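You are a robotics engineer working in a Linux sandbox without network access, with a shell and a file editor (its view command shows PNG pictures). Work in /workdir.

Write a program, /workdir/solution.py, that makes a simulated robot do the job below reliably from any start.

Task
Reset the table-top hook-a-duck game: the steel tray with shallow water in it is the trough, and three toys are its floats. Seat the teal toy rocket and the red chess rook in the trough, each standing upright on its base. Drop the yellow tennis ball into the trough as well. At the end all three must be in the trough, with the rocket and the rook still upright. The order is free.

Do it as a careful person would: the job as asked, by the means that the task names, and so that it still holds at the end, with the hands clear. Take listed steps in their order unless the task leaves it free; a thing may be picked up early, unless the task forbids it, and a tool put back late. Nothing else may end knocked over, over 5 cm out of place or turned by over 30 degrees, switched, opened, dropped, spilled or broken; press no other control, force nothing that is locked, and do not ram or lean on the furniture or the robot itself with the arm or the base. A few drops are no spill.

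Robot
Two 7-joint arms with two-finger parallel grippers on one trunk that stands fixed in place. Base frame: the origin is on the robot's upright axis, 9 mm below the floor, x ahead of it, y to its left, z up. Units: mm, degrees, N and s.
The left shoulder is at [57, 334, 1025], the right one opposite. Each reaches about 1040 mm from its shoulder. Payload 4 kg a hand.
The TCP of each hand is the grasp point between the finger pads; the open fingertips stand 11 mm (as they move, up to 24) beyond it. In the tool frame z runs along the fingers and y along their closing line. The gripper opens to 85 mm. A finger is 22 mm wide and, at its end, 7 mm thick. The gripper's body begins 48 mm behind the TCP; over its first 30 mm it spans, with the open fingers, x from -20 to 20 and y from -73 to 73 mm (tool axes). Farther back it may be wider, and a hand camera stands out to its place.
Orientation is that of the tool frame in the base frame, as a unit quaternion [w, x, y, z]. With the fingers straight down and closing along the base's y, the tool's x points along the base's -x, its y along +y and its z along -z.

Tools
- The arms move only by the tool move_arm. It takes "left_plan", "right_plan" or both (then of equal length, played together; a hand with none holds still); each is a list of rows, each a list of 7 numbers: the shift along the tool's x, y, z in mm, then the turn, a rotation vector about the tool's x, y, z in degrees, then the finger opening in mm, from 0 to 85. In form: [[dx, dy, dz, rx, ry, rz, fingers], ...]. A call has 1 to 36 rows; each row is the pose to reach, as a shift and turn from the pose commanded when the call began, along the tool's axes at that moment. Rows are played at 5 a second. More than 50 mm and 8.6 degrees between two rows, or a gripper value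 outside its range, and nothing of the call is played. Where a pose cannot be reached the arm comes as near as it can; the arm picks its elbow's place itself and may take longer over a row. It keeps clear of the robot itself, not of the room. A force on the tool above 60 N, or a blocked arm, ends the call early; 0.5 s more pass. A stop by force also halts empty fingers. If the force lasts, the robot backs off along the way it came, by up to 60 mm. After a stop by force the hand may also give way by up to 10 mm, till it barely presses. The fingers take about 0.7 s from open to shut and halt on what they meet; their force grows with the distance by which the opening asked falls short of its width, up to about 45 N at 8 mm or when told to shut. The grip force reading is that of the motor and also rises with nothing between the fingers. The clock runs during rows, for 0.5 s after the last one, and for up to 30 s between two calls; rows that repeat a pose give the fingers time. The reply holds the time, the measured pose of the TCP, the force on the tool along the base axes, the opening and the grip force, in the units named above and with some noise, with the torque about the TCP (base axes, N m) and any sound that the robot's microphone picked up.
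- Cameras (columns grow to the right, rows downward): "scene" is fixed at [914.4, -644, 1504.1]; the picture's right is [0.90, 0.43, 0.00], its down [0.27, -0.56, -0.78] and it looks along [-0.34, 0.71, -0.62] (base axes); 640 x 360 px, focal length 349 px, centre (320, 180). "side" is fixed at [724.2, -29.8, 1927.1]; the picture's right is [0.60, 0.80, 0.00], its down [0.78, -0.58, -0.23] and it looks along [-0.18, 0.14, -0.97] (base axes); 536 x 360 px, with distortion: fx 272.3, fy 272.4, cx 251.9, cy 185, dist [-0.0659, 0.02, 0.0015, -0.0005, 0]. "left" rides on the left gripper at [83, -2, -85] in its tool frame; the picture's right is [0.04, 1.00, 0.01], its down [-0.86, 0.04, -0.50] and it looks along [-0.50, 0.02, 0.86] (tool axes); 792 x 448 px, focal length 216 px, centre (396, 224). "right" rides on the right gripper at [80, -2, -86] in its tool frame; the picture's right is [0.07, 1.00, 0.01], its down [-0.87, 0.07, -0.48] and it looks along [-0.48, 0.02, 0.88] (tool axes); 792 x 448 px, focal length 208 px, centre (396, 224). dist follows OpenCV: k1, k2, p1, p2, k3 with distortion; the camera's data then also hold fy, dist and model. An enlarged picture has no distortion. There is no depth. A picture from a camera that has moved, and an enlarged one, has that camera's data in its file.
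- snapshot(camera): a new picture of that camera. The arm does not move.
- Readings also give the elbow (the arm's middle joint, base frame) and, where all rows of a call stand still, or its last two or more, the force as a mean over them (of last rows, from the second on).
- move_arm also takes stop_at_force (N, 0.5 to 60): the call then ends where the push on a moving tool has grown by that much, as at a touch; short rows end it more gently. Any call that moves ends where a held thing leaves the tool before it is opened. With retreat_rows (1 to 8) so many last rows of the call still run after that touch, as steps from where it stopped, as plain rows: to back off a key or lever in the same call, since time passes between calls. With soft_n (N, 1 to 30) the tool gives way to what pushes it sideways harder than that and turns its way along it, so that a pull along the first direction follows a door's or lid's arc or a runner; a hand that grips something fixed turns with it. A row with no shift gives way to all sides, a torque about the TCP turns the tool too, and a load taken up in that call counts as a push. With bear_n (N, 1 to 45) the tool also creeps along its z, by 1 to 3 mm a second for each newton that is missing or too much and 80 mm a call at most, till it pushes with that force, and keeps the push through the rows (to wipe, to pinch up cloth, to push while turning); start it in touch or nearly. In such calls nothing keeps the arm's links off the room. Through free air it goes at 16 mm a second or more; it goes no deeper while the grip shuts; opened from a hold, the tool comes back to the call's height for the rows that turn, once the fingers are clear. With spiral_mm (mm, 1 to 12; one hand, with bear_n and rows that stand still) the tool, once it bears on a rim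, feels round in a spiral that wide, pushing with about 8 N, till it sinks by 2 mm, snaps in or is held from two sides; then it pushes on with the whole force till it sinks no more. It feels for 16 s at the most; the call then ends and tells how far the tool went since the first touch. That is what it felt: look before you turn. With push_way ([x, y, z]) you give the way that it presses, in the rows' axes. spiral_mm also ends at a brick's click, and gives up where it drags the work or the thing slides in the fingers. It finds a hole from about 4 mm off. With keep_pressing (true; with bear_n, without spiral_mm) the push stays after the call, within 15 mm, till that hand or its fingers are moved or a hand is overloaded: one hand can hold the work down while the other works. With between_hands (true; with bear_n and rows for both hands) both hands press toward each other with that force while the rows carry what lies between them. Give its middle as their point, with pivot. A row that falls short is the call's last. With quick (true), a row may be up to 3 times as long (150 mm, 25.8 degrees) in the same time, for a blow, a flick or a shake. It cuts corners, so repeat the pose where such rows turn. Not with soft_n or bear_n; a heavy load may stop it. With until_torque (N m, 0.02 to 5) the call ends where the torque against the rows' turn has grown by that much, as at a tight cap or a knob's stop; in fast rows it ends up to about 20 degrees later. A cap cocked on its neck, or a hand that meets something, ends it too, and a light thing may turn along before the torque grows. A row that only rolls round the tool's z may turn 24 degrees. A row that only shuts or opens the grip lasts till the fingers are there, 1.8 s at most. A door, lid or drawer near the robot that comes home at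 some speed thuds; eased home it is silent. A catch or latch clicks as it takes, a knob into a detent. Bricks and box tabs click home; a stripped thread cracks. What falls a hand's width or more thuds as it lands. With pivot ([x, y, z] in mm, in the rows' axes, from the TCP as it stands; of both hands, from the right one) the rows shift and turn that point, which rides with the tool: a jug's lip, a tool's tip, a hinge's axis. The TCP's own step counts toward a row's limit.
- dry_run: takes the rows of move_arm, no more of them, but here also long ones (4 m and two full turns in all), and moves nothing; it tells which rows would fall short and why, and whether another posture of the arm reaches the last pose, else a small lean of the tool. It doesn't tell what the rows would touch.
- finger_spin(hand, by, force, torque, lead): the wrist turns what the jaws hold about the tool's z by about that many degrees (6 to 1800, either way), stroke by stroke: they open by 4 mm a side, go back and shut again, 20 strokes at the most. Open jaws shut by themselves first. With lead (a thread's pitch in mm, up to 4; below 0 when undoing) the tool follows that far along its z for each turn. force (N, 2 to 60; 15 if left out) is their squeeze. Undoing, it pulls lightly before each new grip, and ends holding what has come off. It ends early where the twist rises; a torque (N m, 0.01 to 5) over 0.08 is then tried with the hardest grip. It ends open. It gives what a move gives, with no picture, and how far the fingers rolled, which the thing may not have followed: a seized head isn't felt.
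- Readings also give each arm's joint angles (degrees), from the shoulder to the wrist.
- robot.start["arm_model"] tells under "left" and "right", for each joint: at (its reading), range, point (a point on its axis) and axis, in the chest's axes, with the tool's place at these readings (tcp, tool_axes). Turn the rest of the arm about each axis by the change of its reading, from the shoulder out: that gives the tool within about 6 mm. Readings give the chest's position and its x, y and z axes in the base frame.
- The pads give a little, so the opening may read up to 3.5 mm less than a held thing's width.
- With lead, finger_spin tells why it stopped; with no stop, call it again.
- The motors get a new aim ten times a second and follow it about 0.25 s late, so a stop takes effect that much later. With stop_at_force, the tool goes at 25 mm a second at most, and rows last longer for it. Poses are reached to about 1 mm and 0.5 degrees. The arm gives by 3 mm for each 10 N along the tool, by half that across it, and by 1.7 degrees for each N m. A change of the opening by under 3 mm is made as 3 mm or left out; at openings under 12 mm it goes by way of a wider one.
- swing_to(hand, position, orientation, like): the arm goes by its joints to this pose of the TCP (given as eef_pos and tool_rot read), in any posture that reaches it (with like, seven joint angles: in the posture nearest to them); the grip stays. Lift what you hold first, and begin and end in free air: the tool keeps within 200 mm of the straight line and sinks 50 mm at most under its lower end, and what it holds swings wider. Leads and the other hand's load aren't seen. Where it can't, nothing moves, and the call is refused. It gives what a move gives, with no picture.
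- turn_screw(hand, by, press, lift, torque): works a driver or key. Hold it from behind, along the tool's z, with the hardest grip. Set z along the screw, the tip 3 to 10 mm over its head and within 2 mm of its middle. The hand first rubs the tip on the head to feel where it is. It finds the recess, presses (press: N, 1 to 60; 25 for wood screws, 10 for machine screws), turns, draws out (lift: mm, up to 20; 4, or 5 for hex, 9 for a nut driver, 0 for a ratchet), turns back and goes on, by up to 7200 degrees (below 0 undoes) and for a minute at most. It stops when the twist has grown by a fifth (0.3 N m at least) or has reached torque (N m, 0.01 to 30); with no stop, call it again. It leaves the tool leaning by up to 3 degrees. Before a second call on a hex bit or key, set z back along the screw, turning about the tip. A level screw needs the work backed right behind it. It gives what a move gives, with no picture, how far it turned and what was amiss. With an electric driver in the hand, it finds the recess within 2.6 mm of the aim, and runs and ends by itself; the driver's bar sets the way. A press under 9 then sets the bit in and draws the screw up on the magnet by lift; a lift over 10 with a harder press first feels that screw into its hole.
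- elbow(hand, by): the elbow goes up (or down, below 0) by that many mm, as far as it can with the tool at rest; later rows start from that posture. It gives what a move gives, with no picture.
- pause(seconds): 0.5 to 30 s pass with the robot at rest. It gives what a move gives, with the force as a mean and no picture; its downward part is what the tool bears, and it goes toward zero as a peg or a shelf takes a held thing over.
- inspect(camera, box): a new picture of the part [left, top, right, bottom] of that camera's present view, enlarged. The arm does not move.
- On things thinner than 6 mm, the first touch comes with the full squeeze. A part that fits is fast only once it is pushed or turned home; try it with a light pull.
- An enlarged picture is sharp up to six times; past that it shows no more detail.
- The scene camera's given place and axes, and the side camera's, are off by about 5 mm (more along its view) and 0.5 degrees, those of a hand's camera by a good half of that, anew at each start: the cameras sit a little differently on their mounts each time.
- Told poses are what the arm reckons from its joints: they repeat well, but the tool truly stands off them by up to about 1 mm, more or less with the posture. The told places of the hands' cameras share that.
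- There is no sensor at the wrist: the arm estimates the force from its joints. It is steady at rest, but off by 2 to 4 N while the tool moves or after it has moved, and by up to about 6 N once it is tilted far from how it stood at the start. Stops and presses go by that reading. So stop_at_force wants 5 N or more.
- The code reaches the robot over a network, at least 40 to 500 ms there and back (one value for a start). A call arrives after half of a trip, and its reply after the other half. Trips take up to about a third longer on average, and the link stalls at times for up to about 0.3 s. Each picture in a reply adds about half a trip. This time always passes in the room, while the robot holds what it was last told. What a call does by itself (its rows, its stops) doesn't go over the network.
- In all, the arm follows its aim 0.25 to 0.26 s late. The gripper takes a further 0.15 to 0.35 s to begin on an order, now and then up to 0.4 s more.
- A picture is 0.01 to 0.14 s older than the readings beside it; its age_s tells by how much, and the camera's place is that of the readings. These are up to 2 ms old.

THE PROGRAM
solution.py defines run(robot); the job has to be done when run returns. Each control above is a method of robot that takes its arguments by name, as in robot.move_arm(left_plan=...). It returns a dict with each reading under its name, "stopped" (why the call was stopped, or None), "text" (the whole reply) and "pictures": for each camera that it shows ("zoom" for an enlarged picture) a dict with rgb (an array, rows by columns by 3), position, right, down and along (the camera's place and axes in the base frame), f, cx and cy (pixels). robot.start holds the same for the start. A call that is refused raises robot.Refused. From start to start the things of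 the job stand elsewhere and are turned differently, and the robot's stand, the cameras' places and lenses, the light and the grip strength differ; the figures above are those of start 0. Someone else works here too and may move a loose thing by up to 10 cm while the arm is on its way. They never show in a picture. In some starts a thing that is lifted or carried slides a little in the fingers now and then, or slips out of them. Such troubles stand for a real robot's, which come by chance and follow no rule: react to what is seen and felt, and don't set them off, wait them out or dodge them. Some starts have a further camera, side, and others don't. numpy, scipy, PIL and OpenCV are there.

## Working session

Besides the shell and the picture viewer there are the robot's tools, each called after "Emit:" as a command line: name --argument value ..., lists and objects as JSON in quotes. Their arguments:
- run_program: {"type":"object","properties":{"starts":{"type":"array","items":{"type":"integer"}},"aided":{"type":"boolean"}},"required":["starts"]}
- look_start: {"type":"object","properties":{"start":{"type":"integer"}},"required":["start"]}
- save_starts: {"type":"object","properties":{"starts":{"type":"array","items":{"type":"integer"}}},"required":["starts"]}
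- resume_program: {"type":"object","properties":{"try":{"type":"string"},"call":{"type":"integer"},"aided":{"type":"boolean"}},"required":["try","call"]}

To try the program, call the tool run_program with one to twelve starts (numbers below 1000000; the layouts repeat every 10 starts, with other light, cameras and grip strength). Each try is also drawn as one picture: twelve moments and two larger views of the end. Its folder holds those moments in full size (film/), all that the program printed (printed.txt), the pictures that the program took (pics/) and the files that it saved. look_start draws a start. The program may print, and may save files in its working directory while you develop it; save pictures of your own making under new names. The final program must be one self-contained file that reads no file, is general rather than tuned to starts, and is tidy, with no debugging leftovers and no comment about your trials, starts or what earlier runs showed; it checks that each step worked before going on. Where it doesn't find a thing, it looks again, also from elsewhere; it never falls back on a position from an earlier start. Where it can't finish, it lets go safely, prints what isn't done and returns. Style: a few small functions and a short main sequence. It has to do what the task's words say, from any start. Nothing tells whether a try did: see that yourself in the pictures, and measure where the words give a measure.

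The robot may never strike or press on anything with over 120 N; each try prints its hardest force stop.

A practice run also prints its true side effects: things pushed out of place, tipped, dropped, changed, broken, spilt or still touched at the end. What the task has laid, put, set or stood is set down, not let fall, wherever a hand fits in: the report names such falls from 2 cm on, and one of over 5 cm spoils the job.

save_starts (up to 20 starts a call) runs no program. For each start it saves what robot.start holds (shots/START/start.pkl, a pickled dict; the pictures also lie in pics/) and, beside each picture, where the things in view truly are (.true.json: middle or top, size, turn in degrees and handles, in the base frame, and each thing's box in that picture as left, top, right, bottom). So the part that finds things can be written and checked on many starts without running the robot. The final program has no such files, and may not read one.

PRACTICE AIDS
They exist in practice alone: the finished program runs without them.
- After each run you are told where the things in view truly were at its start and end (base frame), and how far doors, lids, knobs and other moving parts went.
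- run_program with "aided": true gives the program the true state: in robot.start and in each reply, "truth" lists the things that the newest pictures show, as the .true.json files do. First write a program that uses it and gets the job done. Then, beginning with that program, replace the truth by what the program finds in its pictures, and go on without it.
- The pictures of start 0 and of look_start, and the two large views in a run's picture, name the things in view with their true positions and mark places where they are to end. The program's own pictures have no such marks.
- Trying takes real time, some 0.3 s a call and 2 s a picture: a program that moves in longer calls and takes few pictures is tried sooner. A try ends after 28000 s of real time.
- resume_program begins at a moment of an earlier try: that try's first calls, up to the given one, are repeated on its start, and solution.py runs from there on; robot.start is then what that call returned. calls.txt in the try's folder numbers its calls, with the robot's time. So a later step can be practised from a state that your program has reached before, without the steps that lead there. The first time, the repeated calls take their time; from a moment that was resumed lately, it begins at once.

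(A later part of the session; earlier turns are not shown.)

```bash
cd /workdir/dev && wc -l *.py && cat a_see.py
```

```text
     7 a.py
   471 a_see.py
   717 ab.py
   318 b_plan.py
   402 c_act.py
    54 collect.py
    58 d_debug.py
     8 ds.py
     8 ed.py
    18 ld.py
    13 mont.py
    77 p1.py
    54 p2.py
    54 p2b.py
    32 p3.py
    15 sm.py
  1191 sol.py
     8 t2.py
    13 t_ball.py
    27 t_band.py
    28 t_cov.py
    28 t_plan.py
    22 t_see.py
    22 t_see2.py
     8 t_und.py
    23 x_slip.py
  3676 total
"""Reset the hook-a-duck game: stand the rook and the rocket in the trough, then add the ball.

The hand cameras survey the table. The pictures give the cameras' mounting errors, a map of
the clutter, the trough and the toys. Each toy is then moved along a clear path, with a fresh
look before it is gripped, before it is lowered and after it is let go. Units: mm and degrees.
"""
import copy
import itertools
from dataclasses import dataclass, replace
from functools import cached_property

import cv2
import numpy as np
from scipy import ndimage
from scipy.optimize import least_squares, minimize
from scipy.spatial.transform import Rotation, Slerp

SIDES = {"left": 1, "right": -1}
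UP = np.array([0.0, 0.0, 1.0])
NO_SPHERES = np.zeros((0, 4))  # spheres are rows of x, y, z and radius
MAP_CORNER, MAP_CELL, MAP_SHAPE = np.array([400.0, -520.0]), 2.0, (350, 560)
MAP_CELLS = MAP_CORNER + MAP_CELL * np.moveaxis(np.indices(MAP_SHAPE), 0, -1)
GOOD_MATCH, SURE_MATCH, GOOD_RIM = 0.76, 0.8, 0.33


# ---------------------------------------------------------------- shapes

def turn(axes, angles):
    return Rotation.from_euler(axes, angles, degrees=True).as_matrix()


def rings(*profile):
    """Points on circles round the z axis, one circle for each (radius, height)."""
    a = np.linspace(0, 2 * np.pi, 16, endpoint=False)
    return np.concatenate([np.c_[r * np.cos(a), r * np.sin(a), np.full(16, z)] for r, z in profile])


@dataclass(frozen=True, eq=False)
class Kind:
    """What a toy looks like. Parts and spheres are in units of its radius and its height."""
    name: str
    hue: float
    hue_range: float
    saturation: float
    radius: float
    height: float
    parts: list        # convex pieces, about the toy's middle
    spheres: list      # (radius, height) of spheres that stand in for it when planning
    grip_at: float     # height on its axis where the pads take it
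    grip_width: float
    grip_depth: float  # mm from the TCP toward the fingertips
    grip_spare: float  # mm by which the fingers come wider than that


FIN = np.array([(r, t, z) for r, z in ((.36, -.46), (1, -.5), (.91, -.26), (.44, -.08)) for t in (-.05, .05)])
ROOK = Kind("rook", 1, 17, .42, 16.5, 56,
            [rings((1, -.5), (1, -.4)), rings((.72, -.4), (.45, .21)), rings((.79, .21), (.79, .45), (.68, .5))],
            [(1, -.35), (.7, 0), (.85, .3)], .3, 1.6, 9, 24)
ROCKET = Kind("rocket", 182, 20, .27, 28, 94,
              [rings((.4, -.41), (.5, -.1), (.49, .11), (.32, .32), (.08, .5))]
              + [FIN @ turn("z", a) for a in (0, 90, 180, 270)],
              [(1, -.38), (.52, -.05), (.52, .12), (.36, .3), (.2, .44)], .04, 1.0, 13, 24)
BALL = Kind("ball", 70, 20, .42, 32.5, 65,
            [rings(*[(np.cos(a), np.sin(a) / 2) for a in np.linspace(-1.4, 1.4, 9)])], [(1, 0)], 0, 2.0, 8, 14)
KINDS = (ROOK, ROCKET, BALL)


@dataclass
class Toy:
    kind: Kind
    middle: np.ndarray
    axes: np.ndarray
    radius: float
    height: float
    match: float = 0.0

    @property
    def lean(self):
        return np.degrees(np.arccos(np.clip(self.axes[2, 2], -1, 1)))

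    @property
    def bottom(self):
        return np.concatenate(self.parts())[:, 2].min()

    @property
    def width(self):
        return self.kind.grip_width * self.radius

    @property
    def opening(self):
        return min(85.0, self.width + self.kind.grip_spare)

    def seen_from(self, pose):
        """The same toy in the frame of this pose."""
        return replace(self, middle=(self.middle - pose[:3, 3]) @ pose[:3, :3], axes=pose[:3, :3].T @ self.axes)

    def resting(self, place, axes):
        """The same toy, turned to these axes, with its lowest point as high as the place."""
        return replace(self, middle=place - UP * replace(self, middle=0 * UP, axes=axes).bottom, axes=axes)

    def offset(self, other):
        return np.linalg.norm(self.spheres()[:, :3] - other.spheres()[:, :3], axis=1).max()

    def parts(self):
        return [self.middle + (p * [self.radius, self.radius, self.height]) @ self.axes.T for p in self.kind.parts]

    def spheres(self):
        radii, heights = np.transpose(self.kind.spheres)
        return np.c_[self.middle + np.outer(heights * self.height, self.axes[:, 2]), radii * self.radius]


@dataclass
class Trough:
    rim: np.ndarray    # middle of the rim
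    yaw: float
    half: np.ndarray   # half length and half width
    depth: float = 0.0
    match: float = 0.0

    def local(self, points):
        return (points - self.rim) @ turn("z", self.yaw)

    def outline(self, share=.82):
        """Points along the four straight sides of the rim, and the sides' directions."""
        t, one = np.linspace(-share, share, 24), np.ones(24)
        sides = np.array([np.c_[t, one], np.c_[t, -one], np.c_[one, t], np.c_[-one, t]]) * self.half
        axes = turn("z", self.yaw).T
        return self.rim + sides @ axes[:2], axes[[0, 0, 1, 1], None]

    def distance(self, points):
        """Distance to the walls."""
        local = self.local(points)
        out = abs(local[..., :2]) - self.half
        flat = np.linalg.norm(np.maximum(out, 0), axis=-1) - np.minimum(out.max(-1), 0)
        return np.hypot(flat, np.maximum(local[..., 2], 0)) - 2

    def spheres(self):
        rim = self.outline(1)[0].reshape(-1, 3)
        return np.array([[x, y, z - down, 3] for x, y, z in rim for down in np.arange(0, self.depth, 6)])

    def surrounds(self, points, margin=0):
        return np.all(abs(self.local(points)[..., :2]) < self.half + margin, axis=-1)

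    def holds(self, toy):
        return bool(self.surrounds(toy.middle) and toy.middle[2] < self.rim[2])


# ---------------------------------------------------------------- pictures

def blur(image, sigma):
    return cv2.GaussianBlur(image, (0, 0), sigma)


class View:
    """A picture with its camera's pose."""

    def __init__(self, camera, picture):
        self.camera, self.rgb, self.f = camera, picture["rgb"], picture["f"]
        self.size = np.array(self.rgb.shape[1::-1])
        self.centre = np.array([picture["cx"], picture["cy"]]) - 0.5
        self.told = np.array(picture["position"]), np.array([picture[k] for k in ("right", "down", "along")])
        self.place, self.axes = self.told

    def correct(self, mount):
        """Apply a mounting error: a shift and a turn in the camera's own axes."""
        place, axes = self.told
        self.place, self.axes = place + mount[:3] @ axes, turn("xyz", mount[3:]) @ axes

    def project(self, points):
        local = (points - self.place) @ self.axes.T
        return self.centre + self.f * local[..., :2] / np.maximum(local[..., 2:], 1.0)

    def sees(self, points):
        pixels = self.project(points)
        return np.all((pixels > 0) & (pixels < self.size - 1), axis=-1)

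    def hidden(self, points, spheres):
        """Which points lie behind any of the spheres."""
        ways, middles = points[..., None, :] - self.place, spheres[:, :3] - self.place
        share = np.clip((ways * middles).sum(-1) / (ways ** 2).sum(-1), .3, 1)
        return np.any(np.linalg.norm(share[..., None] * ways - middles, axis=-1) < spheres[:, 3], axis=-1)

    def rays(self, pixels):
        rays = np.c_[(pixels - self.centre) / self.f, np.ones(len(pixels))] @ self.axes
        return rays / np.linalg.norm(rays, axis=1, keepdims=True)

    def resample(self, image, corner, column_step, row_step, shape, border=cv2.BORDER_CONSTANT):
        """The image as it falls on a flat grid in the room."""
        lens = np.array([[self.f, 0, self.centre[0]], [0, self.f, self.centre[1]], [0, 0, 1]])
        to_pixels = lens @ self.axes @ np.c_[column_step, row_step, corner - self.place]
        return cv2.warpPerspective(image, to_pixels, shape[::-1], borderMode=border,
                                   flags=cv2.INTER_LINEAR | cv2.WARP_INVERSE_MAP)

    def on_level(self, image, z, coarse=1, border=cv2.BORDER_CONSTANT):
        cell, shape = MAP_CELL * coarse, tuple(n // coarse for n in MAP_SHAPE)
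        return self.resample(image, np.r_[MAP_CORNER, z], [0, cell, 0], [cell, 0, 0], shape, border)

    @cached_property
    def frame(self):
        return np.pad(np.ones(self.size[::-1] - 12, np.float32), 6)

    @cached_property
    def grey(self):
        return blur(np.sqrt(self.rgb.mean(2, dtype=np.float32)), 0.8)

    @cached_property
    def hsv(self):
        """Hue, saturation and value, with the colour cast taken out."""
        pixels = self.rgb[::4, ::4].reshape(-1, 3) + 1.0
        top = pixels.max(1)
        greys = np.r_[pixels[(np.ptp(pixels, axis=1) < .3 * top) & (top > 60) & (top < 250)], [[1, 1, 1]]]
        cast = np.median(greys / greys.mean(1, keepdims=True), axis=0)
        return cv2.cvtColor(blur(np.float32(self.rgb / cast / 255), 0.6), cv2.COLOR_RGB2HSV)

    def mask(self, kind, shaded=False):
        """Where the toy's colour shows. In the trough's shade it is dim, and tinted by its neighbours."""
        hue, saturation, value = cv2.split(self.hsv)
        slack = 2 if shaded else 1
        near = abs((hue - kind.hue + 180) % 360 - 180) < kind.hue_range * slack
        return np.float32(near & (saturation > kind.saturation - .04 * shaded) & (saturation * value > .05 / slack))


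def ray_gaps(a, b, pixels_a, pixels_b):
    """By how many milliradians the rays through matching pixels miss each other."""
    base = (b.place - a.place) / np.linalg.norm(b.place - a.place)
    rays = b.rays(pixels_b)
    across_a, across_b = np.cross(base, a.rays(pixels_a)), np.cross(base, rays)
    return 1000 * (across_a * rays).sum(1) / np.sqrt((across_a ** 2 + across_b ** 2).sum(1))


def matching_pixels(views):
    sift = cv2.SIFT_create(1200)
    found = [(v, *sift.detectAndCompute(cv2.cvtColor(v.rgb, cv2.COLOR_RGB2GRAY), None)) for v in views]
    for (a, spots_a, looks_a), (b, spots_b, looks_b) in itertools.combinations([f for f in found if len(f[1]) > 8], 2):
        pairs = [(spots_a[m.queryIdx].pt, spots_b[m.trainIdx].pt)
                 for m, other in cv2.BFMatcher().knnMatch(looks_a, looks_b, k=2) if m.distance < .72 * other.distance]
        if len(pairs) >= 8 and np.linalg.norm(a.place - b.place) > 30:
            pixels_a, pixels_b = np.swapaxes(pairs, 0, 1) - 0.25
            likely = abs(ray_gaps(a, b, pixels_a, pixels_b)) < 40
            yield a, b, pixels_a[likely], pixels_b[likely]


def mounting_errors(views):
    """For each camera, the small shift and turn that makes all the pictures agree."""
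    pairs, cameras = list(matching_pixels(views)), sorted({v.camera for v in views})
    usual = np.outer([1 if c in SIDES else 1.8 for c in cameras], [3, 3, 5, .3, .3, .3])

    def misfit(x):
        for view in views:
            view.correct((x.reshape(-1, 6) * usual)[cameras.index(view.camera)])
        return np.concatenate([ray_gaps(*pair) for pair in pairs] + [np.repeat(.3 * x, 100)])

    x = np.zeros(usual.size)
    for tolerance in (5, 1):
        x = least_squares(misfit, x, loss="cauchy", f_scale=tolerance, max_nfev=15).x
    misfit(x)
    return dict(zip(cameras, x.reshape(-1, 6) * usual))


def climb(score, steps, tries):
    """Offsets near zero at which the score is highest, and that score."""
    n = len(steps)
    best = minimize(lambda x: -score(x * steps), np.zeros(n), method="Nelder-Mead",
                    options={"initial_simplex": np.eye(n + 1, n), "maxfev": tries, "xatol": .03, "fatol": 1e-3})
    return best.x * steps, -best.fun


# ---------------------------------------------------------------- clutter

def agreement(views, z):
    """For each map cell, how well the pictures' detail agrees at this height."""
    total, squares, count = np.zeros((3, *MAP_SHAPE), np.float32)
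    for view in views:
        flat, seen = view.on_level(view.grey, z, border=cv2.BORDER_REPLICATE), view.on_level(view.frame, z)
        detail = blur(flat, 0.8) - blur(flat, 2)
        detail *= seen / np.sqrt(blur(detail ** 2, 2.5) + .03 ** 2)
        total += detail
        squares += detail ** 2
        count += seen
    return blur((total ** 2 - squares) / (count * (count - 1) + 14), 2.5)


def height_map(views, table):
    """Height above the table of what stands in each map cell; NaN where nothing shows."""
    levels = np.arange(-60, 380, 4.0)
    scores = np.array([agreement(views, table + level) for level in levels])
    best = scores.max(0)
    patches, count = ndimage.label((scores > .17) & (scores > .6 * best))
    weight = np.bincount(patches.ravel(), np.maximum(scores - .2, 0).ravel(), count + 1)
    solid = (patches > 0) & (weight > 12)[patches]
    top = len(levels) - 1 - solid[::-1].argmax(0)
    near_top = np.arange(len(levels))[:, None, None] >= top - 3
    return np.where(solid.any(0), levels[(scores * (solid & near_top)).argmax(0)], np.nan)


# ---------------------------------------------------------------- finding the trough

def edge_field(image, faint):
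    """Edge directions as complex numbers of doubled angle, so that contrast has no sign."""
    slope = cv2.Sobel(image, cv2.CV_32F, 1, 0) + 1j * cv2.Sobel(image, cv2.CV_32F, 0, 1)
    power = abs(slope) ** 2
    return slope ** 2 / (power + blur(power, 3) + faint ** 2)


def trough_guesses(views, levels, halves, where=True):
    """The likeliest level rectangles of these heights and sizes, with their middles in these map cells."""
    fields = []
    for z in levels:
        seen = [v.on_level(v.frame, z) for v in views]
        edges = [edge_field(v.on_level(v.grey, z, border=cv2.BORDER_REPLICATE), .8) for v in views]
        fields.append(sum(e * s for e, s in zip(edges, seen)) / (sum(seen) + 1))
    fields = np.array(fields)
    level = abs(fields).argmax(0)
    field = np.take_along_axis(fields, level[None], 0)[0]
    guesses = []
    for yaw, half in itertools.product(range(0, 180, 4), halves):
        cells = np.round(Trough(np.zeros(3), yaw, half).outline()[0][..., :2] / MAP_CELL).astype(int)
        along = blur(np.float32((field * np.exp(2j * np.radians(yaw))).real), 1)
        score = np.where(where, 0.0, -4.0) + np.zeros(MAP_SHAPE)
        for side, sign in zip(cells, (1, 1, -1, -1)):
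            kernel = np.zeros((131, 131), np.float32)
            kernel[tuple((side + 65).T)] = sign / len(side)
            score += np.sqrt(np.maximum(cv2.filter2D(along, -1, kernel, borderType=cv2.BORDER_CONSTANT), 0))
        at = np.array(np.unravel_index(score.argmax(), score.shape))
        under = ndimage.map_coordinates(level, (cells.reshape(-1, 2) + at).T, order=0)
        rim = np.r_[MAP_CELLS[tuple(at)], levels[int(np.median(under))]]
        guesses.append(Trough(rim, yaw, half, match=score.max()))
    return sorted(guesses, key=lambda g: -g.match)[:4]


def fit_trough(views, guess, blockers=NO_SPHERES, resize=False):
    """Shift the rim till it lies on edges wherever the pictures show it."""
    fields, outline = [], guess.outline()[0]
    for view in views:
        shrink = min(1, np.linalg.norm(guess.rim - view.place) / view.f / 1.2)
        small = cv2.resize(view.grey, None, fx=shrink, fy=shrink, interpolation=cv2.INTER_AREA)
        shown = view.sees(outline) & ~view.hidden(outline, blockers)
        if shown.any():
            fields.append((view, shrink, ndimage.gaussian_filter(edge_field(small, .8), 1), shown))

    def moved(x):
        x = np.r_[x, 0, 0, 0]
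        return replace(guess, rim=guess.rim + x[[0, 1, 3]], yaw=guess.yaw + x[2], half=guess.half + x[4:6])

    def score(x):
        points, ways = moved(x).outline()
        sides, count = np.zeros(4), np.full(4, 16)
        for view, shrink, field, shown in fields:
            pixels = view.project(points)
            way = (view.project(points + ways) - pixels) @ [1, 1j]
            edge = ndimage.map_coordinates(field, np.moveaxis((pixels[..., ::-1] + .5) * shrink - .5, -1, 0), order=1)
            sides -= (shown * edge * np.conj(way / abs(way)) ** 2).real.sum(1)
            count += shown.sum(1)
        return np.sqrt(np.maximum(sides / count, 0)).mean() ** 2

    x, match = climb(score, np.full(6 if resize else 3, 2.0), 400)
    return replace(moved(x), match=match)


def find_trough(views, table):
    guesses = trough_guesses(views, table + np.arange(54, 90, 3), np.outer(np.arange(68, 90, 3), [1, .81]))
    trough = max((fit_trough(views, guess, resize=True) for guess in guesses), key=lambda t: t.match)
    return replace(trough, depth=trough.rim[2] - table)


def follow_trough(views, old, blockers=NO_SPHERES):
    """The trough where it was, unless it shows much better somewhere near."""
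    same = fit_trough(views, old, blockers)
    if same.match > GOOD_RIM:
        return same
    guesses = trough_guesses(views, [old.rim[2]], [old.half], np.linalg.norm(MAP_CELLS - old.rim[:2], axis=-1) < 130)
    new = max((fit_trough(views, guess, blockers) for guess in guesses), key=lambda t: t.match)
    new = replace(new, depth=old.depth, yaw=old.yaw + (new.yaw - old.yaw + 90) % 180 - 90)
    return new if new.match > same.match + .12 else same


# ---------------------------------------------------------------- finding the toys

def colour_lumps(views, kind, low, high):
    """Middles of the toy-sized lumps of space that most pictures show in the toy's colour."""
    masks, levels, cell = [v.mask(kind) for v in views], np.arange(low, high, 4.0), 2 * MAP_CELL
    share = np.stack([sum(v.on_level(m, z, 2) for v, m in zip(views, masks))
                      / (sum(v.on_level(v.frame, z, 2) for v in views) + 1) for z in levels], axis=-1)
    core = kind.radius * kind.grip_width / cell / 4
    lump = ndimage.gaussian_filter(share ** 3, core) - 1.5 * ndimage.gaussian_filter(share ** 3, 2.5 * core)
    peaks = np.argwhere((lump == ndimage.maximum_filter(lump, 11)) & (lump > max(.01, .25 * lump.max())))
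    return [np.r_[MAP_CORNER, low] + peak * cell for peak in sorted(peaks, key=lambda p: -lump[tuple(p)])[:6]]


class Outlines:
    """Cut-outs of a toy's colour round one place, to compare with its outline in some pose."""
    SIZE = 96

    def __init__(self, views, toy, trough=None, blockers=NO_SPHERES):
        self.walls, self.blockers = trough.spheres() if trough else NO_SPHERES, blockers
        self.shaded = bool(trough and trough.surrounds(toy.middle) and toy.bottom < trough.rim[2] - 20)
        self.cuts = [self.cut(view, toy) for view in views if view.sees(toy.middle)]

    def cut(self, view, toy):
        """What the blockers and the steel walls hide doesn't count, and what the walls mirror counts little."""
        step, way = (toy.height + 50) / self.SIZE, toy.middle - view.place
        across = np.linalg.svd(way[None])[2][1:] * step
        corner = toy.middle - across.sum(0) * self.SIZE / 2
        to_cut = np.linalg.inv(np.c_[across.T, corner - view.place])
        mask, seen = (view.resample(image, corner, *across, (self.SIZE, self.SIZE))
                      for image in (view.mask(toy.kind, self.shaded), view.frame))
        seam = cv2.getStructuringElement(cv2.MORPH_ELLIPSE, (9, 9) if toy.kind is BALL else (3, 3))
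        mask = cv2.morphologyEx(mask, cv2.MORPH_CLOSE, seam) * seen
        patches = ndimage.label(mask > .3)[0]
        mask *= np.isin(patches, patches[36:60, 36:60]) & (patches > 0)

        def paint(image, spheres, nearest, farthest, value):
            for (u, v, depth), radius in zip((spheres[:, :3] - view.place) @ to_cut.T, spheres[:, 3]):
                if nearest < depth < farthest:
                    cv2.circle(image, (int(u / depth), int(v / depth)), int(radius / depth / step) + 2, value, -1)
            return image

        seen = np.maximum(paint(paint(seen, self.walls, .15, 1, 0), self.blockers, .5, 1, 0), mask)
        return view.place, to_cut, mask, seen, paint(np.ones_like(mask), self.walls, .15, 9, .15)

    def overlaps(self, toy, spill=1.0):
        """For each picture, how well the colour fills the outline. Spill weighs the colour outside it."""
        parts, overlaps = toy.parts(), []
        for place, to_cut, mask, seen, trust in self.cuts:
            drawn = np.zeros((3 * self.SIZE, 3 * self.SIZE), np.uint8)
            for part in parts:
                p = (part - place) @ to_cut.T
                cv2.fillConvexPoly(drawn, cv2.convexHull(np.int32(48 * p[:, :2] / p[:, 2:] + 16)), 255, shift=4)
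            drawn = cv2.resize(drawn, mask.shape, interpolation=cv2.INTER_AREA) * seen / 255
            shared = np.minimum(drawn, mask)
            overlaps.append(shared.sum() / ((drawn + spill * trust * (mask - shared)).sum() + 1))
        return np.array(overlaps)

    def fit(self, toy, tilt=False, resize=False, tries=250):
        solid = toy.kind is not BALL
        steps = np.array([4, 4, 4, 20 * (toy.kind is ROCKET), *[10 * (tilt and solid)] * 2, .06 * resize,
                          .06 * (resize and solid)])

        def moved(x):
            full = np.zeros(8)
            full[steps > 0] = x
            wider, taller = 1 + np.clip([full[6], full[6] + full[7]], -.2, .2)
            return replace(toy, middle=toy.middle + full[:3], axes=toy.axes @ turn("zxy", full[3:6]),
                           radius=toy.radius * wider, height=toy.height * taller)

        return self.best(moved, steps[steps > 0], tries)

    def best(self, moved, steps, tries=250):
        """The toy that fits best among moved(offsets). Its match is that of the best third of the pictures."""
        if len(self.cuts) < 2:
            return replace(moved(0 * steps), match=0.0)
        best = moved(climb(lambda x: np.mean(self.overlaps(moved(x)) ** 2), steps, tries)[0])
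        return replace(best, match=np.sort(self.overlaps(best))[-max(2, len(self.cuts) // 3 + 1):].mean())


def fit_any_pose(outlines, toy, resize):
    """Fit the toy near its place, whether it stands or lies."""
    poses = [turn("z", 0), turn("z", 45)]
    if toy.kind is not BALL:
        poses += [turn("x", 180)] + [turn("zyz", [45, 95, heading]) for heading in range(0, 360, 45)]
    rough = sorted((outlines.fit(replace(toy, axes=axes), tries=60) for axes in poses), key=lambda t: -t.match)
    return max((outlines.fit(t, True, resize, 500) for t in rough[:3]), key=lambda t: t.match)


def find_toy(views, kind, low, high, known=None, trough=None, blockers=NO_SPHERES):
    """The toy, with its middle between these heights, or None."""
    size = (known.radius, known.height) if known else (kind.radius, kind.height)
    toys = [Toy(kind, middle, np.eye(3), *size) for middle in colour_lumps(views, kind, low, high)]
    fits = [fit_any_pose(Outlines(views, toy, trough, blockers), toy, not known) for toy in toys]
    least = SURE_MATCH if known else GOOD_MATCH
    return max((toy for toy in fits if toy.match > least), key=lambda toy: toy.match, default=None)
```

```bash
cd /workdir/dev && cat b_plan.py
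```

```text
# ---------------------------------------------------------------- the arm

UPPER_ARM, FOREARM, WRIST_TO_TCP, FULL_REACH = 421.0, 314.0, 309.5, 722.0
BLOCKED = 2.5  # a pose that costs this much touches something or is out of reach


def pose_at(places, axes):
    """4 x 4 poses from places and axes."""
    shape = np.broadcast_shapes(np.shape(places)[:-1], np.shape(axes)[:-2])
    poses = np.tile(np.eye(4), (*shape, 1, 1))
    poses[..., :3, :3], poses[..., :3, 3] = axes, places
    return poses


def raised(poses, by):
    return pose_at(poses[..., :3, 3] + by * UP, poses[..., :3, :3])


def pointing(yaw, tilt):
    """Tool axes with the camera toward the yaw and the fingers tilted that way from straight down."""
    yaw, tilt = np.broadcast_arrays(yaw, tilt)
    return turn("xyz", np.c_[np.full(yaw.size, 180), -tilt.ravel(), yaw.ravel()]).reshape(*yaw.shape, 3, 3)


def shoulder(hand):
    return np.array([57.0, 334.0 * SIDES[hand], 1025.0])


def wrist_offset(hand, poses):
    return poses[..., :3, 3] - WRIST_TO_TCP * poses[..., :3, 2] - shoulder(hand)


def unit(vectors):
    return vectors / (np.linalg.norm(vectors, axis=-1, keepdims=True) + 1e-9)


def angle(a, b):
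    return np.degrees(np.arccos(np.clip((unit(a) * unit(b)).sum(-1), -1, 1)))


def beyond(value, easy, limit):
    """A cost that is 0 up to an easy value and 1 at the limit."""
    return np.maximum((value - easy) / (limit - easy), 0) ** 2


def hand_spheres(opening):
    """Spheres (x, y, z, radius) that cover the fingers, gripper, camera and wrist, in the tool frame."""
    y = opening / 2
    tip = np.sqrt(57.15 ** 2 - (y - 4.9) ** 2) - 32
    knuckle, crank = np.array([y + 24, tip - 52]), np.array([55 + y / 6, -63 - .56 * y])
    finger = [(x, y + 3.5, tip - back, 4.5) for x in (2, 7) for back in (4, 13, 22, 31)]
    finger += [(5, y + 11, tip - 42, 9), (14, y + 8, tip - 45, 6.5), (13, y / 2 + 10, tip / 2 - 61, 8)]
    finger += [(6, *(knuckle + t * (crank - knuckle)), 8.5) for t in (0, .33, .67, 1)]
    body = [(0, side, -72, 22) for side in (-22, 0, 22)] + [(66, side, -160, 27) for side in (-26, 26)]
    body += [(0, 0, z, 51) for z in range(-120, -311, -38)] + [(88, 0, -98, 26)]
    return np.concatenate([np.multiply(finger, [a, b, 1, 1]) for a in (1, -1) for b in (1, -1)] + [body])


def placed(poses, spheres):
    middles = spheres[:, :3] @ np.swapaxes(poses[..., :3, :3], -1, -2) + poses[..., None, :3, 3]
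    return np.concatenate([middles, np.broadcast_to(spheres[:, 3:], (*middles.shape[:-1], 1))], axis=-1)


def arm_posture(hand, poses):
    """With the elbow up: how strained the joints are, and spheres that cover the arm."""
    wrist = wrist_offset(hand, poses)
    reach, way = np.linalg.norm(wrist, axis=-1, keepdims=True), unit(wrist)
    along = np.minimum((reach ** 2 + UPPER_ARM ** 2 - FOREARM ** 2) / (2 * reach), UPPER_ARM - 1)
    elbow = along * way + np.sqrt(UPPER_ARM ** 2 - along ** 2) * unit(UP - way * way[..., 2:])
    forearm = wrist - elbow
    hinge, bend = np.cross(forearm, poses[..., :3, 2]), angle(forearm, poses[..., :3, 2])
    elbow_out = (elbow * unit(wrist * [1, 1, 0])).sum(-1)
    strain = (.3 * beyond(reach[..., 0], 690, FULL_REACH) + beyond(reach[..., 0], FULL_REACH, 729)
              + beyond(bend, 104, 113) + .5 * beyond(bend, 28, 8) + .3 * beyond(elbow_out, 70, 0)
              + beyond(angle(hinge, np.cross(elbow, forearm)), 80, 140)
              + beyond(angle(hinge, -poses[..., :3, 1]), 115, 150))
    middles = [elbow * t for t in (.7, .85)] + [elbow + forearm * t for t in np.linspace(0, .85, 6)]
    return strain, np.insert(np.stack(middles, -2) + shoulder(hand), 3, 55, axis=-1)


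def lean_and_spin(hand, pose, last_joint=0.0):
    """The tool's orientation as three angles that can be blended without overwinding the wrist."""
    lean = unit(np.cross(-UP, pose[:3, 2])) * angle(-UP, pose[:3, 2])
    x, y, _ = Rotation.from_rotvec(-lean, degrees=True).apply(pose[:3, 0].copy())
    wrist = wrist_offset(hand, pose)
    near = np.degrees(np.arctan2(wrist[1], wrist[0])) - SIDES[hand] * last_joint
    return np.r_[lean[:2], near + (np.degrees(np.arctan2(y, x)) - near + 180) % 360 - 180]


def path_through(hand, corners, steps=10):
    """Poses along straight legs between corners (place, lean, spin), drawn in to stay within reach."""
    points = np.concatenate([np.linspace(a, b, steps + 1)[1:] for a, b in zip(corners, corners[1:])])
    leans = Rotation.from_rotvec(points[:, 3:] * [1, 1, 0], degrees=True).as_matrix()
    poses = pose_at(points[:, :3], leans @ pointing(points[:, 5], 0))
    wrist = wrist_offset(hand, poses[:-1])
    room = np.sqrt(np.maximum(FULL_REACH ** 2 - wrist[:, 2] ** 2, 1))
    poses[:-1, :2, 3] -= unit(wrist[:, :2]) * np.maximum(np.hypot(*wrist.T[:2]) - room, 0)[:, None]
    return poses


# ---------------------------------------------------------------- planning

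HOVER = 95.0       # hands come and go straight down and up over this height
LIFTS = (0, 30, HOVER)
RELEASE = 12.0     # the fingers open by this much to let go
FLOOR = 3.0        # thickness of the trough's floor
BALL_DROPS = (0, 7, 14)  # the ball may fall this far where the knuckles don't fit between the walls
PITCHES = np.arange(-40, 81, 5)
YAWS = np.arange(-180, 180, 7.5)
BERTHS = {ROOK: (.56, -.52), ROCKET: (.44, .36), BALL: (-.43, 0)}  # in half lengths and half widths


def signed_distances(heights):
    """For cubes of 4 mm over the map, how far they are from the clutter; below 0 inside it."""
    free = heights[::2, ::2, None] <= np.arange(0, 520, 4)
    outside, inside = (ndimage.distance_transform_edt(cubes, sampling=4) for cubes in (free, ~free))
    return np.float32(np.where(free, outside, 4 - inside))


class World:
    """What is known of the table: its height, the clutter, the trough and the toys."""

    def __init__(self, table, heights, trough, toys, old=None):
        self.table, self.trough, self.toys = table, trough, toys
        self.last_seen = {**old.last_seen, **toys} if old else dict(toys)
        self.set_down = old.set_down if old else set()
        level = np.argwhere(ndimage.binary_opening(abs(heights) < 5, iterations=2))
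        top = cv2.fillConvexPoly(np.zeros(MAP_SHAPE, np.uint8), cv2.convexHull(np.int32(level[:, ::-1])), 1)
        self.inland = MAP_CELL * (ndimage.distance_transform_edt(top) - ndimage.distance_transform_edt(1 - top))
        heights = np.where(heights > 8, heights, 0)
        heights[trough.surrounds(np.dstack([MAP_CELLS, heights]), 16)] = 0
        for toy in toys.values():
            for *middle, _, radius in toy.spheres():
                heights[np.linalg.norm(MAP_CELLS - middle, axis=-1) < radius + 12] = 0
        # Of a tall thing only a part may have shown.
        disc = cv2.getStructuringElement(cv2.MORPH_ELLIPSE, (15, 15))
        self.heights = np.maximum(heights, cv2.dilate((heights + 20) * (heights > 85), disc))
        self.gaps = signed_distances(self.heights)
        self.failed_grasps = []

    def other_toys(self, kind):
        return np.concatenate([t.spheres() for k, t in self.toys.items() if k is not kind] + [NO_SPHERES])

    def from_edge(self, points):
        """How far the points lie inside the table's edge."""
        cells = np.clip(np.int32((points[..., :2] - MAP_CORNER) / MAP_CELL), 0, np.array(MAP_SHAPE) - 1)
        return self.inland[cells[..., 0], cells[..., 1]]

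    def clutter_gap(self, points):
        cell = np.round((points - np.r_[MAP_CORNER, self.table]) / 4).astype(int)
        inside = np.clip(cell, 0, np.array(self.gaps.shape) - 1)
        return np.hypot(self.gaps[tuple(np.moveaxis(inside, -1, 0))], 4 * np.linalg.norm(cell - inside, axis=-1))

    def crowding(self, spheres, kind, floor=True):
        """0 where the spheres have ample room and 1 where they touch anything but this kind of toy."""
        points, radii = spheres[..., :3], spheres[..., 3]
        height = points[..., 2] - self.table
        ample = np.clip(.3 * height, 10, 50)
        gap = self.trough.distance(points)
        for *middle, radius in self.other_toys(kind):
            gap = np.minimum(gap, np.linalg.norm(points - middle, axis=-1) - radius)
        clutter = beyond(self.clutter_gap(points) - radii, ample, 0) * np.clip(height / 50, .7, 2)
        if kind in self.toys and self.toys[kind].bottom < self.table - 10:
            height = height + (self.table - self.toys[kind].bottom) * (self.from_edge(points) < -radii - 10)
        ground = floor * beyond(height - radii, 2.5, -.5)
        return np.max([clutter, 1.5 * beyond(gap - radii, 9, 0), ground], axis=(0, -1))

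    def cost(self, hand, poses, spheres, kind, lifts=(0,)):
        """How tight or strained each pose is, at the worst of these heights over it. Infinite if blocked."""
        worst = np.zeros(poses.shape[:-2])
        for lift in lifts:
            strain, arm = arm_posture(hand, raised(poses, lift))
            open_ = np.maximum(worst, strain) < BLOCKED
            body = np.concatenate([placed(raised(poses[open_], lift), spheres), arm[open_]], axis=-2)
            strain[open_] += self.crowding(body, kind)
            worst = np.maximum(worst, strain)
        return np.where(worst < BLOCKED, worst, np.inf)

    def is_done(self, kind):
        toy = self.toys.get(kind)
        if toy is None or not self.trough.holds(toy):
            return False
        return kind is BALL or (kind in self.set_down and toy.lean < 8 and toy.bottom < self.table + FLOOR + 16)


@dataclass
class Plan:
    cost: float
    put_cost: float  # of setting the toy down, with the best hand and grasp for that alone
    hand: str
    grasp: tuple  # index into grasps(toy)
    goal: Toy


def grasps(toy):
    """Tool poses that close across the toy's axis, by pitch to that axis and yaw round it."""
    axes = toy.axes @ pointing(YAWS, PITCHES[:, None])
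    point = toy.middle + toy.axes[:, 2] * toy.kind.grip_at * toy.height
    poses = pose_at(point - toy.kind.grip_depth * axes[..., 2], axes)
    hand = placed(poses, hand_spheres(toy.width))
    return raised(poses, np.clip(toy.bottom + 2.5 - (hand[..., 2] - hand[..., 3]).min(-1), 0, 9)[..., None])


def releasing_hand(toy):
    return hand_spheres(min(85.0, toy.width + RELEASE))


def pick_costs(world, hand, toy):
    """For each grasp, the cost of taking the toy. Grasps like one that has failed cost more."""
    poses = grasps(toy)
    costs = world.cost(hand, poses, hand_spheres(toy.opening), toy.kind, LIFTS) + (PITCHES[:, None] / 200) ** 2
    for failed in world.failed_grasps:
        if np.linalg.norm(failed[:3, 3] - toy.middle) < 45:
            costs += beyond(angle(poses[..., :3, 1], failed[:3, 1]), 30, 0)
    return costs


def trough_goals(world, toy, mirror, count):
    """The roomiest places for the upright toy near its berth in the trough, with their costs."""
    trough = world.trough
    berths = {kind: np.multiply(BERTHS[kind], mirror) * trough.half for kind in KINDS}
    spots = berths[toy.kind] + np.array(list(itertools.product(range(-120, 121, 4), repeat=2)))
    spots = spots[np.all(abs(spots) < trough.half - toy.radius, axis=1)]
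    places = (trough.rim + spots @ turn("z", trough.yaw).T[:2]) * [1, 1, 0] + (world.table + FLOOR) * UP
    spheres = placed(pose_at(places, np.eye(3)), toy.resting(0 * UP, np.eye(3)).spheres())
    costs = world.crowding(spheres, toy.kind, floor=False) + np.linalg.norm(spots - berths[toy.kind], axis=1) / 200
    for kind, other in world.toys.items():
        if kind is not toy.kind and not trough.holds(other):
            costs += beyond(np.linalg.norm(spots - berths[kind], axis=1) - toy.radius - other.radius, 8, -2)
    return [(costs[i] + drop / 60, toy.resting(places[i] + drop * UP, np.eye(3)))
            for i in np.argsort(costs)[:count] for drop in (BALL_DROPS if toy.kind is BALL else [0])]


def table_goals(world, toy, axes):
    """Free places on the table where either hand can take the toy up again."""
    places = np.array([(x, y, world.table) for x in range(520, 800, 30) for y in range(-270, 280, 30)])
    inside = np.array([cv2.pointPolygonTest(world.top, (x, y), True) for x, y, _ in places])
    room = np.minimum(world.clutter_gap(places + 6 * UP), world.trough.distance(places))
    for *middle, radius in world.other_toys(toy.kind):
        room = np.minimum(room, np.linalg.norm(places - middle, axis=1) - radius)
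    costs = (beyond(inside, 75, 40) + beyond(room, 90, toy.height / 2) + 9 * world.trough.surrounds(places)
             + np.linalg.norm(places[:, :2] - [600, 0], axis=1) / 800)
    return [(costs[i], toy.resting(places[i], axes)) for i in np.argsort(costs)[:12]]


def put_costs(world, hand, goals):
    """For each goal and each grasp, the cost of setting the toy down there."""
    toy = goals[0][1]
    costs = np.array([extra + world.cost(hand, grasps(goal), releasing_hand(toy), toy.kind, LIFTS)
                      for extra, goal in goals]) + (PITCHES[:, None] / 120) ** 2
    free = (1, 2) if toy.kind is BALL else (2,) if toy.lean < 1 else ()
    return np.broadcast_to(costs.min(free, keepdims=True), costs.shape)


def plan_move(world, toy, mirror, detours=True):
    """The best hand, grasp and goal: into the trough, or else first to a better pose on the table."""
    picks = np.array([pick_costs(world, hand, toy) for hand in SIDES])

    def best(goals, extra):
        puts = np.array([put_costs(world, hand, goals) for hand in SIDES])
        costs = picks[:, None] + puts + extra
        hand, goal, *grasp = np.unravel_index(costs.argmin(), costs.shape)
        return Plan(costs.min(), puts.min(), list(SIDES)[hand], tuple(grasp), goals[goal][1])

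    plans = [best(trough_goals(world, toy, mirror, 5), 0)]
    later = plans[0].put_cost + .7
    if detours and plans[0].cost > later + picks.min():
        plans.append(best(table_goals(world, toy, np.eye(3)), later + (toy.kind is BALL)))
        if toy.lean > 30 and toy.kind is not BALL:
            head_to_robot = turn("z", 180 - np.degrees(np.arctan2(toy.axes[1, 2], toy.axes[0, 2])))
            plans.append(best(table_goals(world, toy, head_to_robot @ toy.axes), later + 1.2))
    return min(plans, key=lambda plan: plan.cost)


def choose_mirror(world):
    """Which way round the three berths are easiest to fill."""
    def total(mirror):
        ahead, cost = copy.copy(world), 0.0
        for kind in [k for k in KINDS if k in world.toys]:
            plan = plan_move(ahead, world.toys[kind], mirror, detours=False)
            ahead.toys, cost = {**ahead.toys, kind: plan.goal}, cost + min(plan.cost, BLOCKED + plan.put_cost, 3 * BLOCKED)
        return cost

    return min(itertools.product((1, -1), repeat=2), key=total)


def put_pose(world, hand, held, goals, near):
    """The best tool pose that sets the held toy (given in the tool frame) on a goal, and its cost."""
    if held.kind is BALL:
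        axes = pointing(YAWS, PITCHES[:, None]).reshape(-1, 3, 3)
    else:
        spins = np.arange(0, 360, 3) if goals[0][1].lean < 1 else np.arange(-30, 31, 3)
        axes = turn("z", spins[:, None]) @ goals[0][1].axes @ held.axes.T
    poses = np.array([pose_at(goal.middle - axes @ held.middle, axes) for _, goal in goals])
    costs = world.cost(hand, poses, releasing_hand(held), held.kind, LIFTS)
    costs += np.array([[extra] for extra, _ in goals]) + (angle(axes[..., 2], -UP) / 120) ** 2
    best = np.unravel_index((costs + angle(axes[..., 0], near[:3, 0]) / 2000).argmin(), costs.shape)
    return poses[best], costs[best]


def route(world, hand, start, end, spheres, kind):
    """A short, roomy path between two corners, tried over many pairs of corners in between."""
    dice, length = np.random.default_rng(0), np.linalg.norm(end[:3] - start[:3])
    options = [[start, (2 * start + end) / 3, (start + 2 * end) / 3, end]]
    for _ in range(400):
        ends, wide = np.array([start, end]), dice.uniform() ** 2
        ends[:, 2] = np.maximum(ends[:, 2], world.table + dice.uniform(140, 470))
        ends[:, :2] += dice.normal(0, 130 * wide, (2, 2))
        ends[:, 3:] = start[3:] + np.outer(np.sort(dice.beta(.4, .4, 2)), end[3:] - start[3:])
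        options.append([start, *ends, end])
    paths = np.array([path_through(hand, corners) for corners in options])
    places = np.insert(paths[..., :3, 3], 0, start[:3], axis=1)
    detour = np.linalg.norm(np.diff(places, axis=1), axis=-1).sum(1) - length
    costs = world.cost(hand, paths, spheres, kind)
    best = np.argmin(costs.max(1) + 2 * costs.mean(1) + detour / 1500)
    return paths[best], costs[best].max()
```

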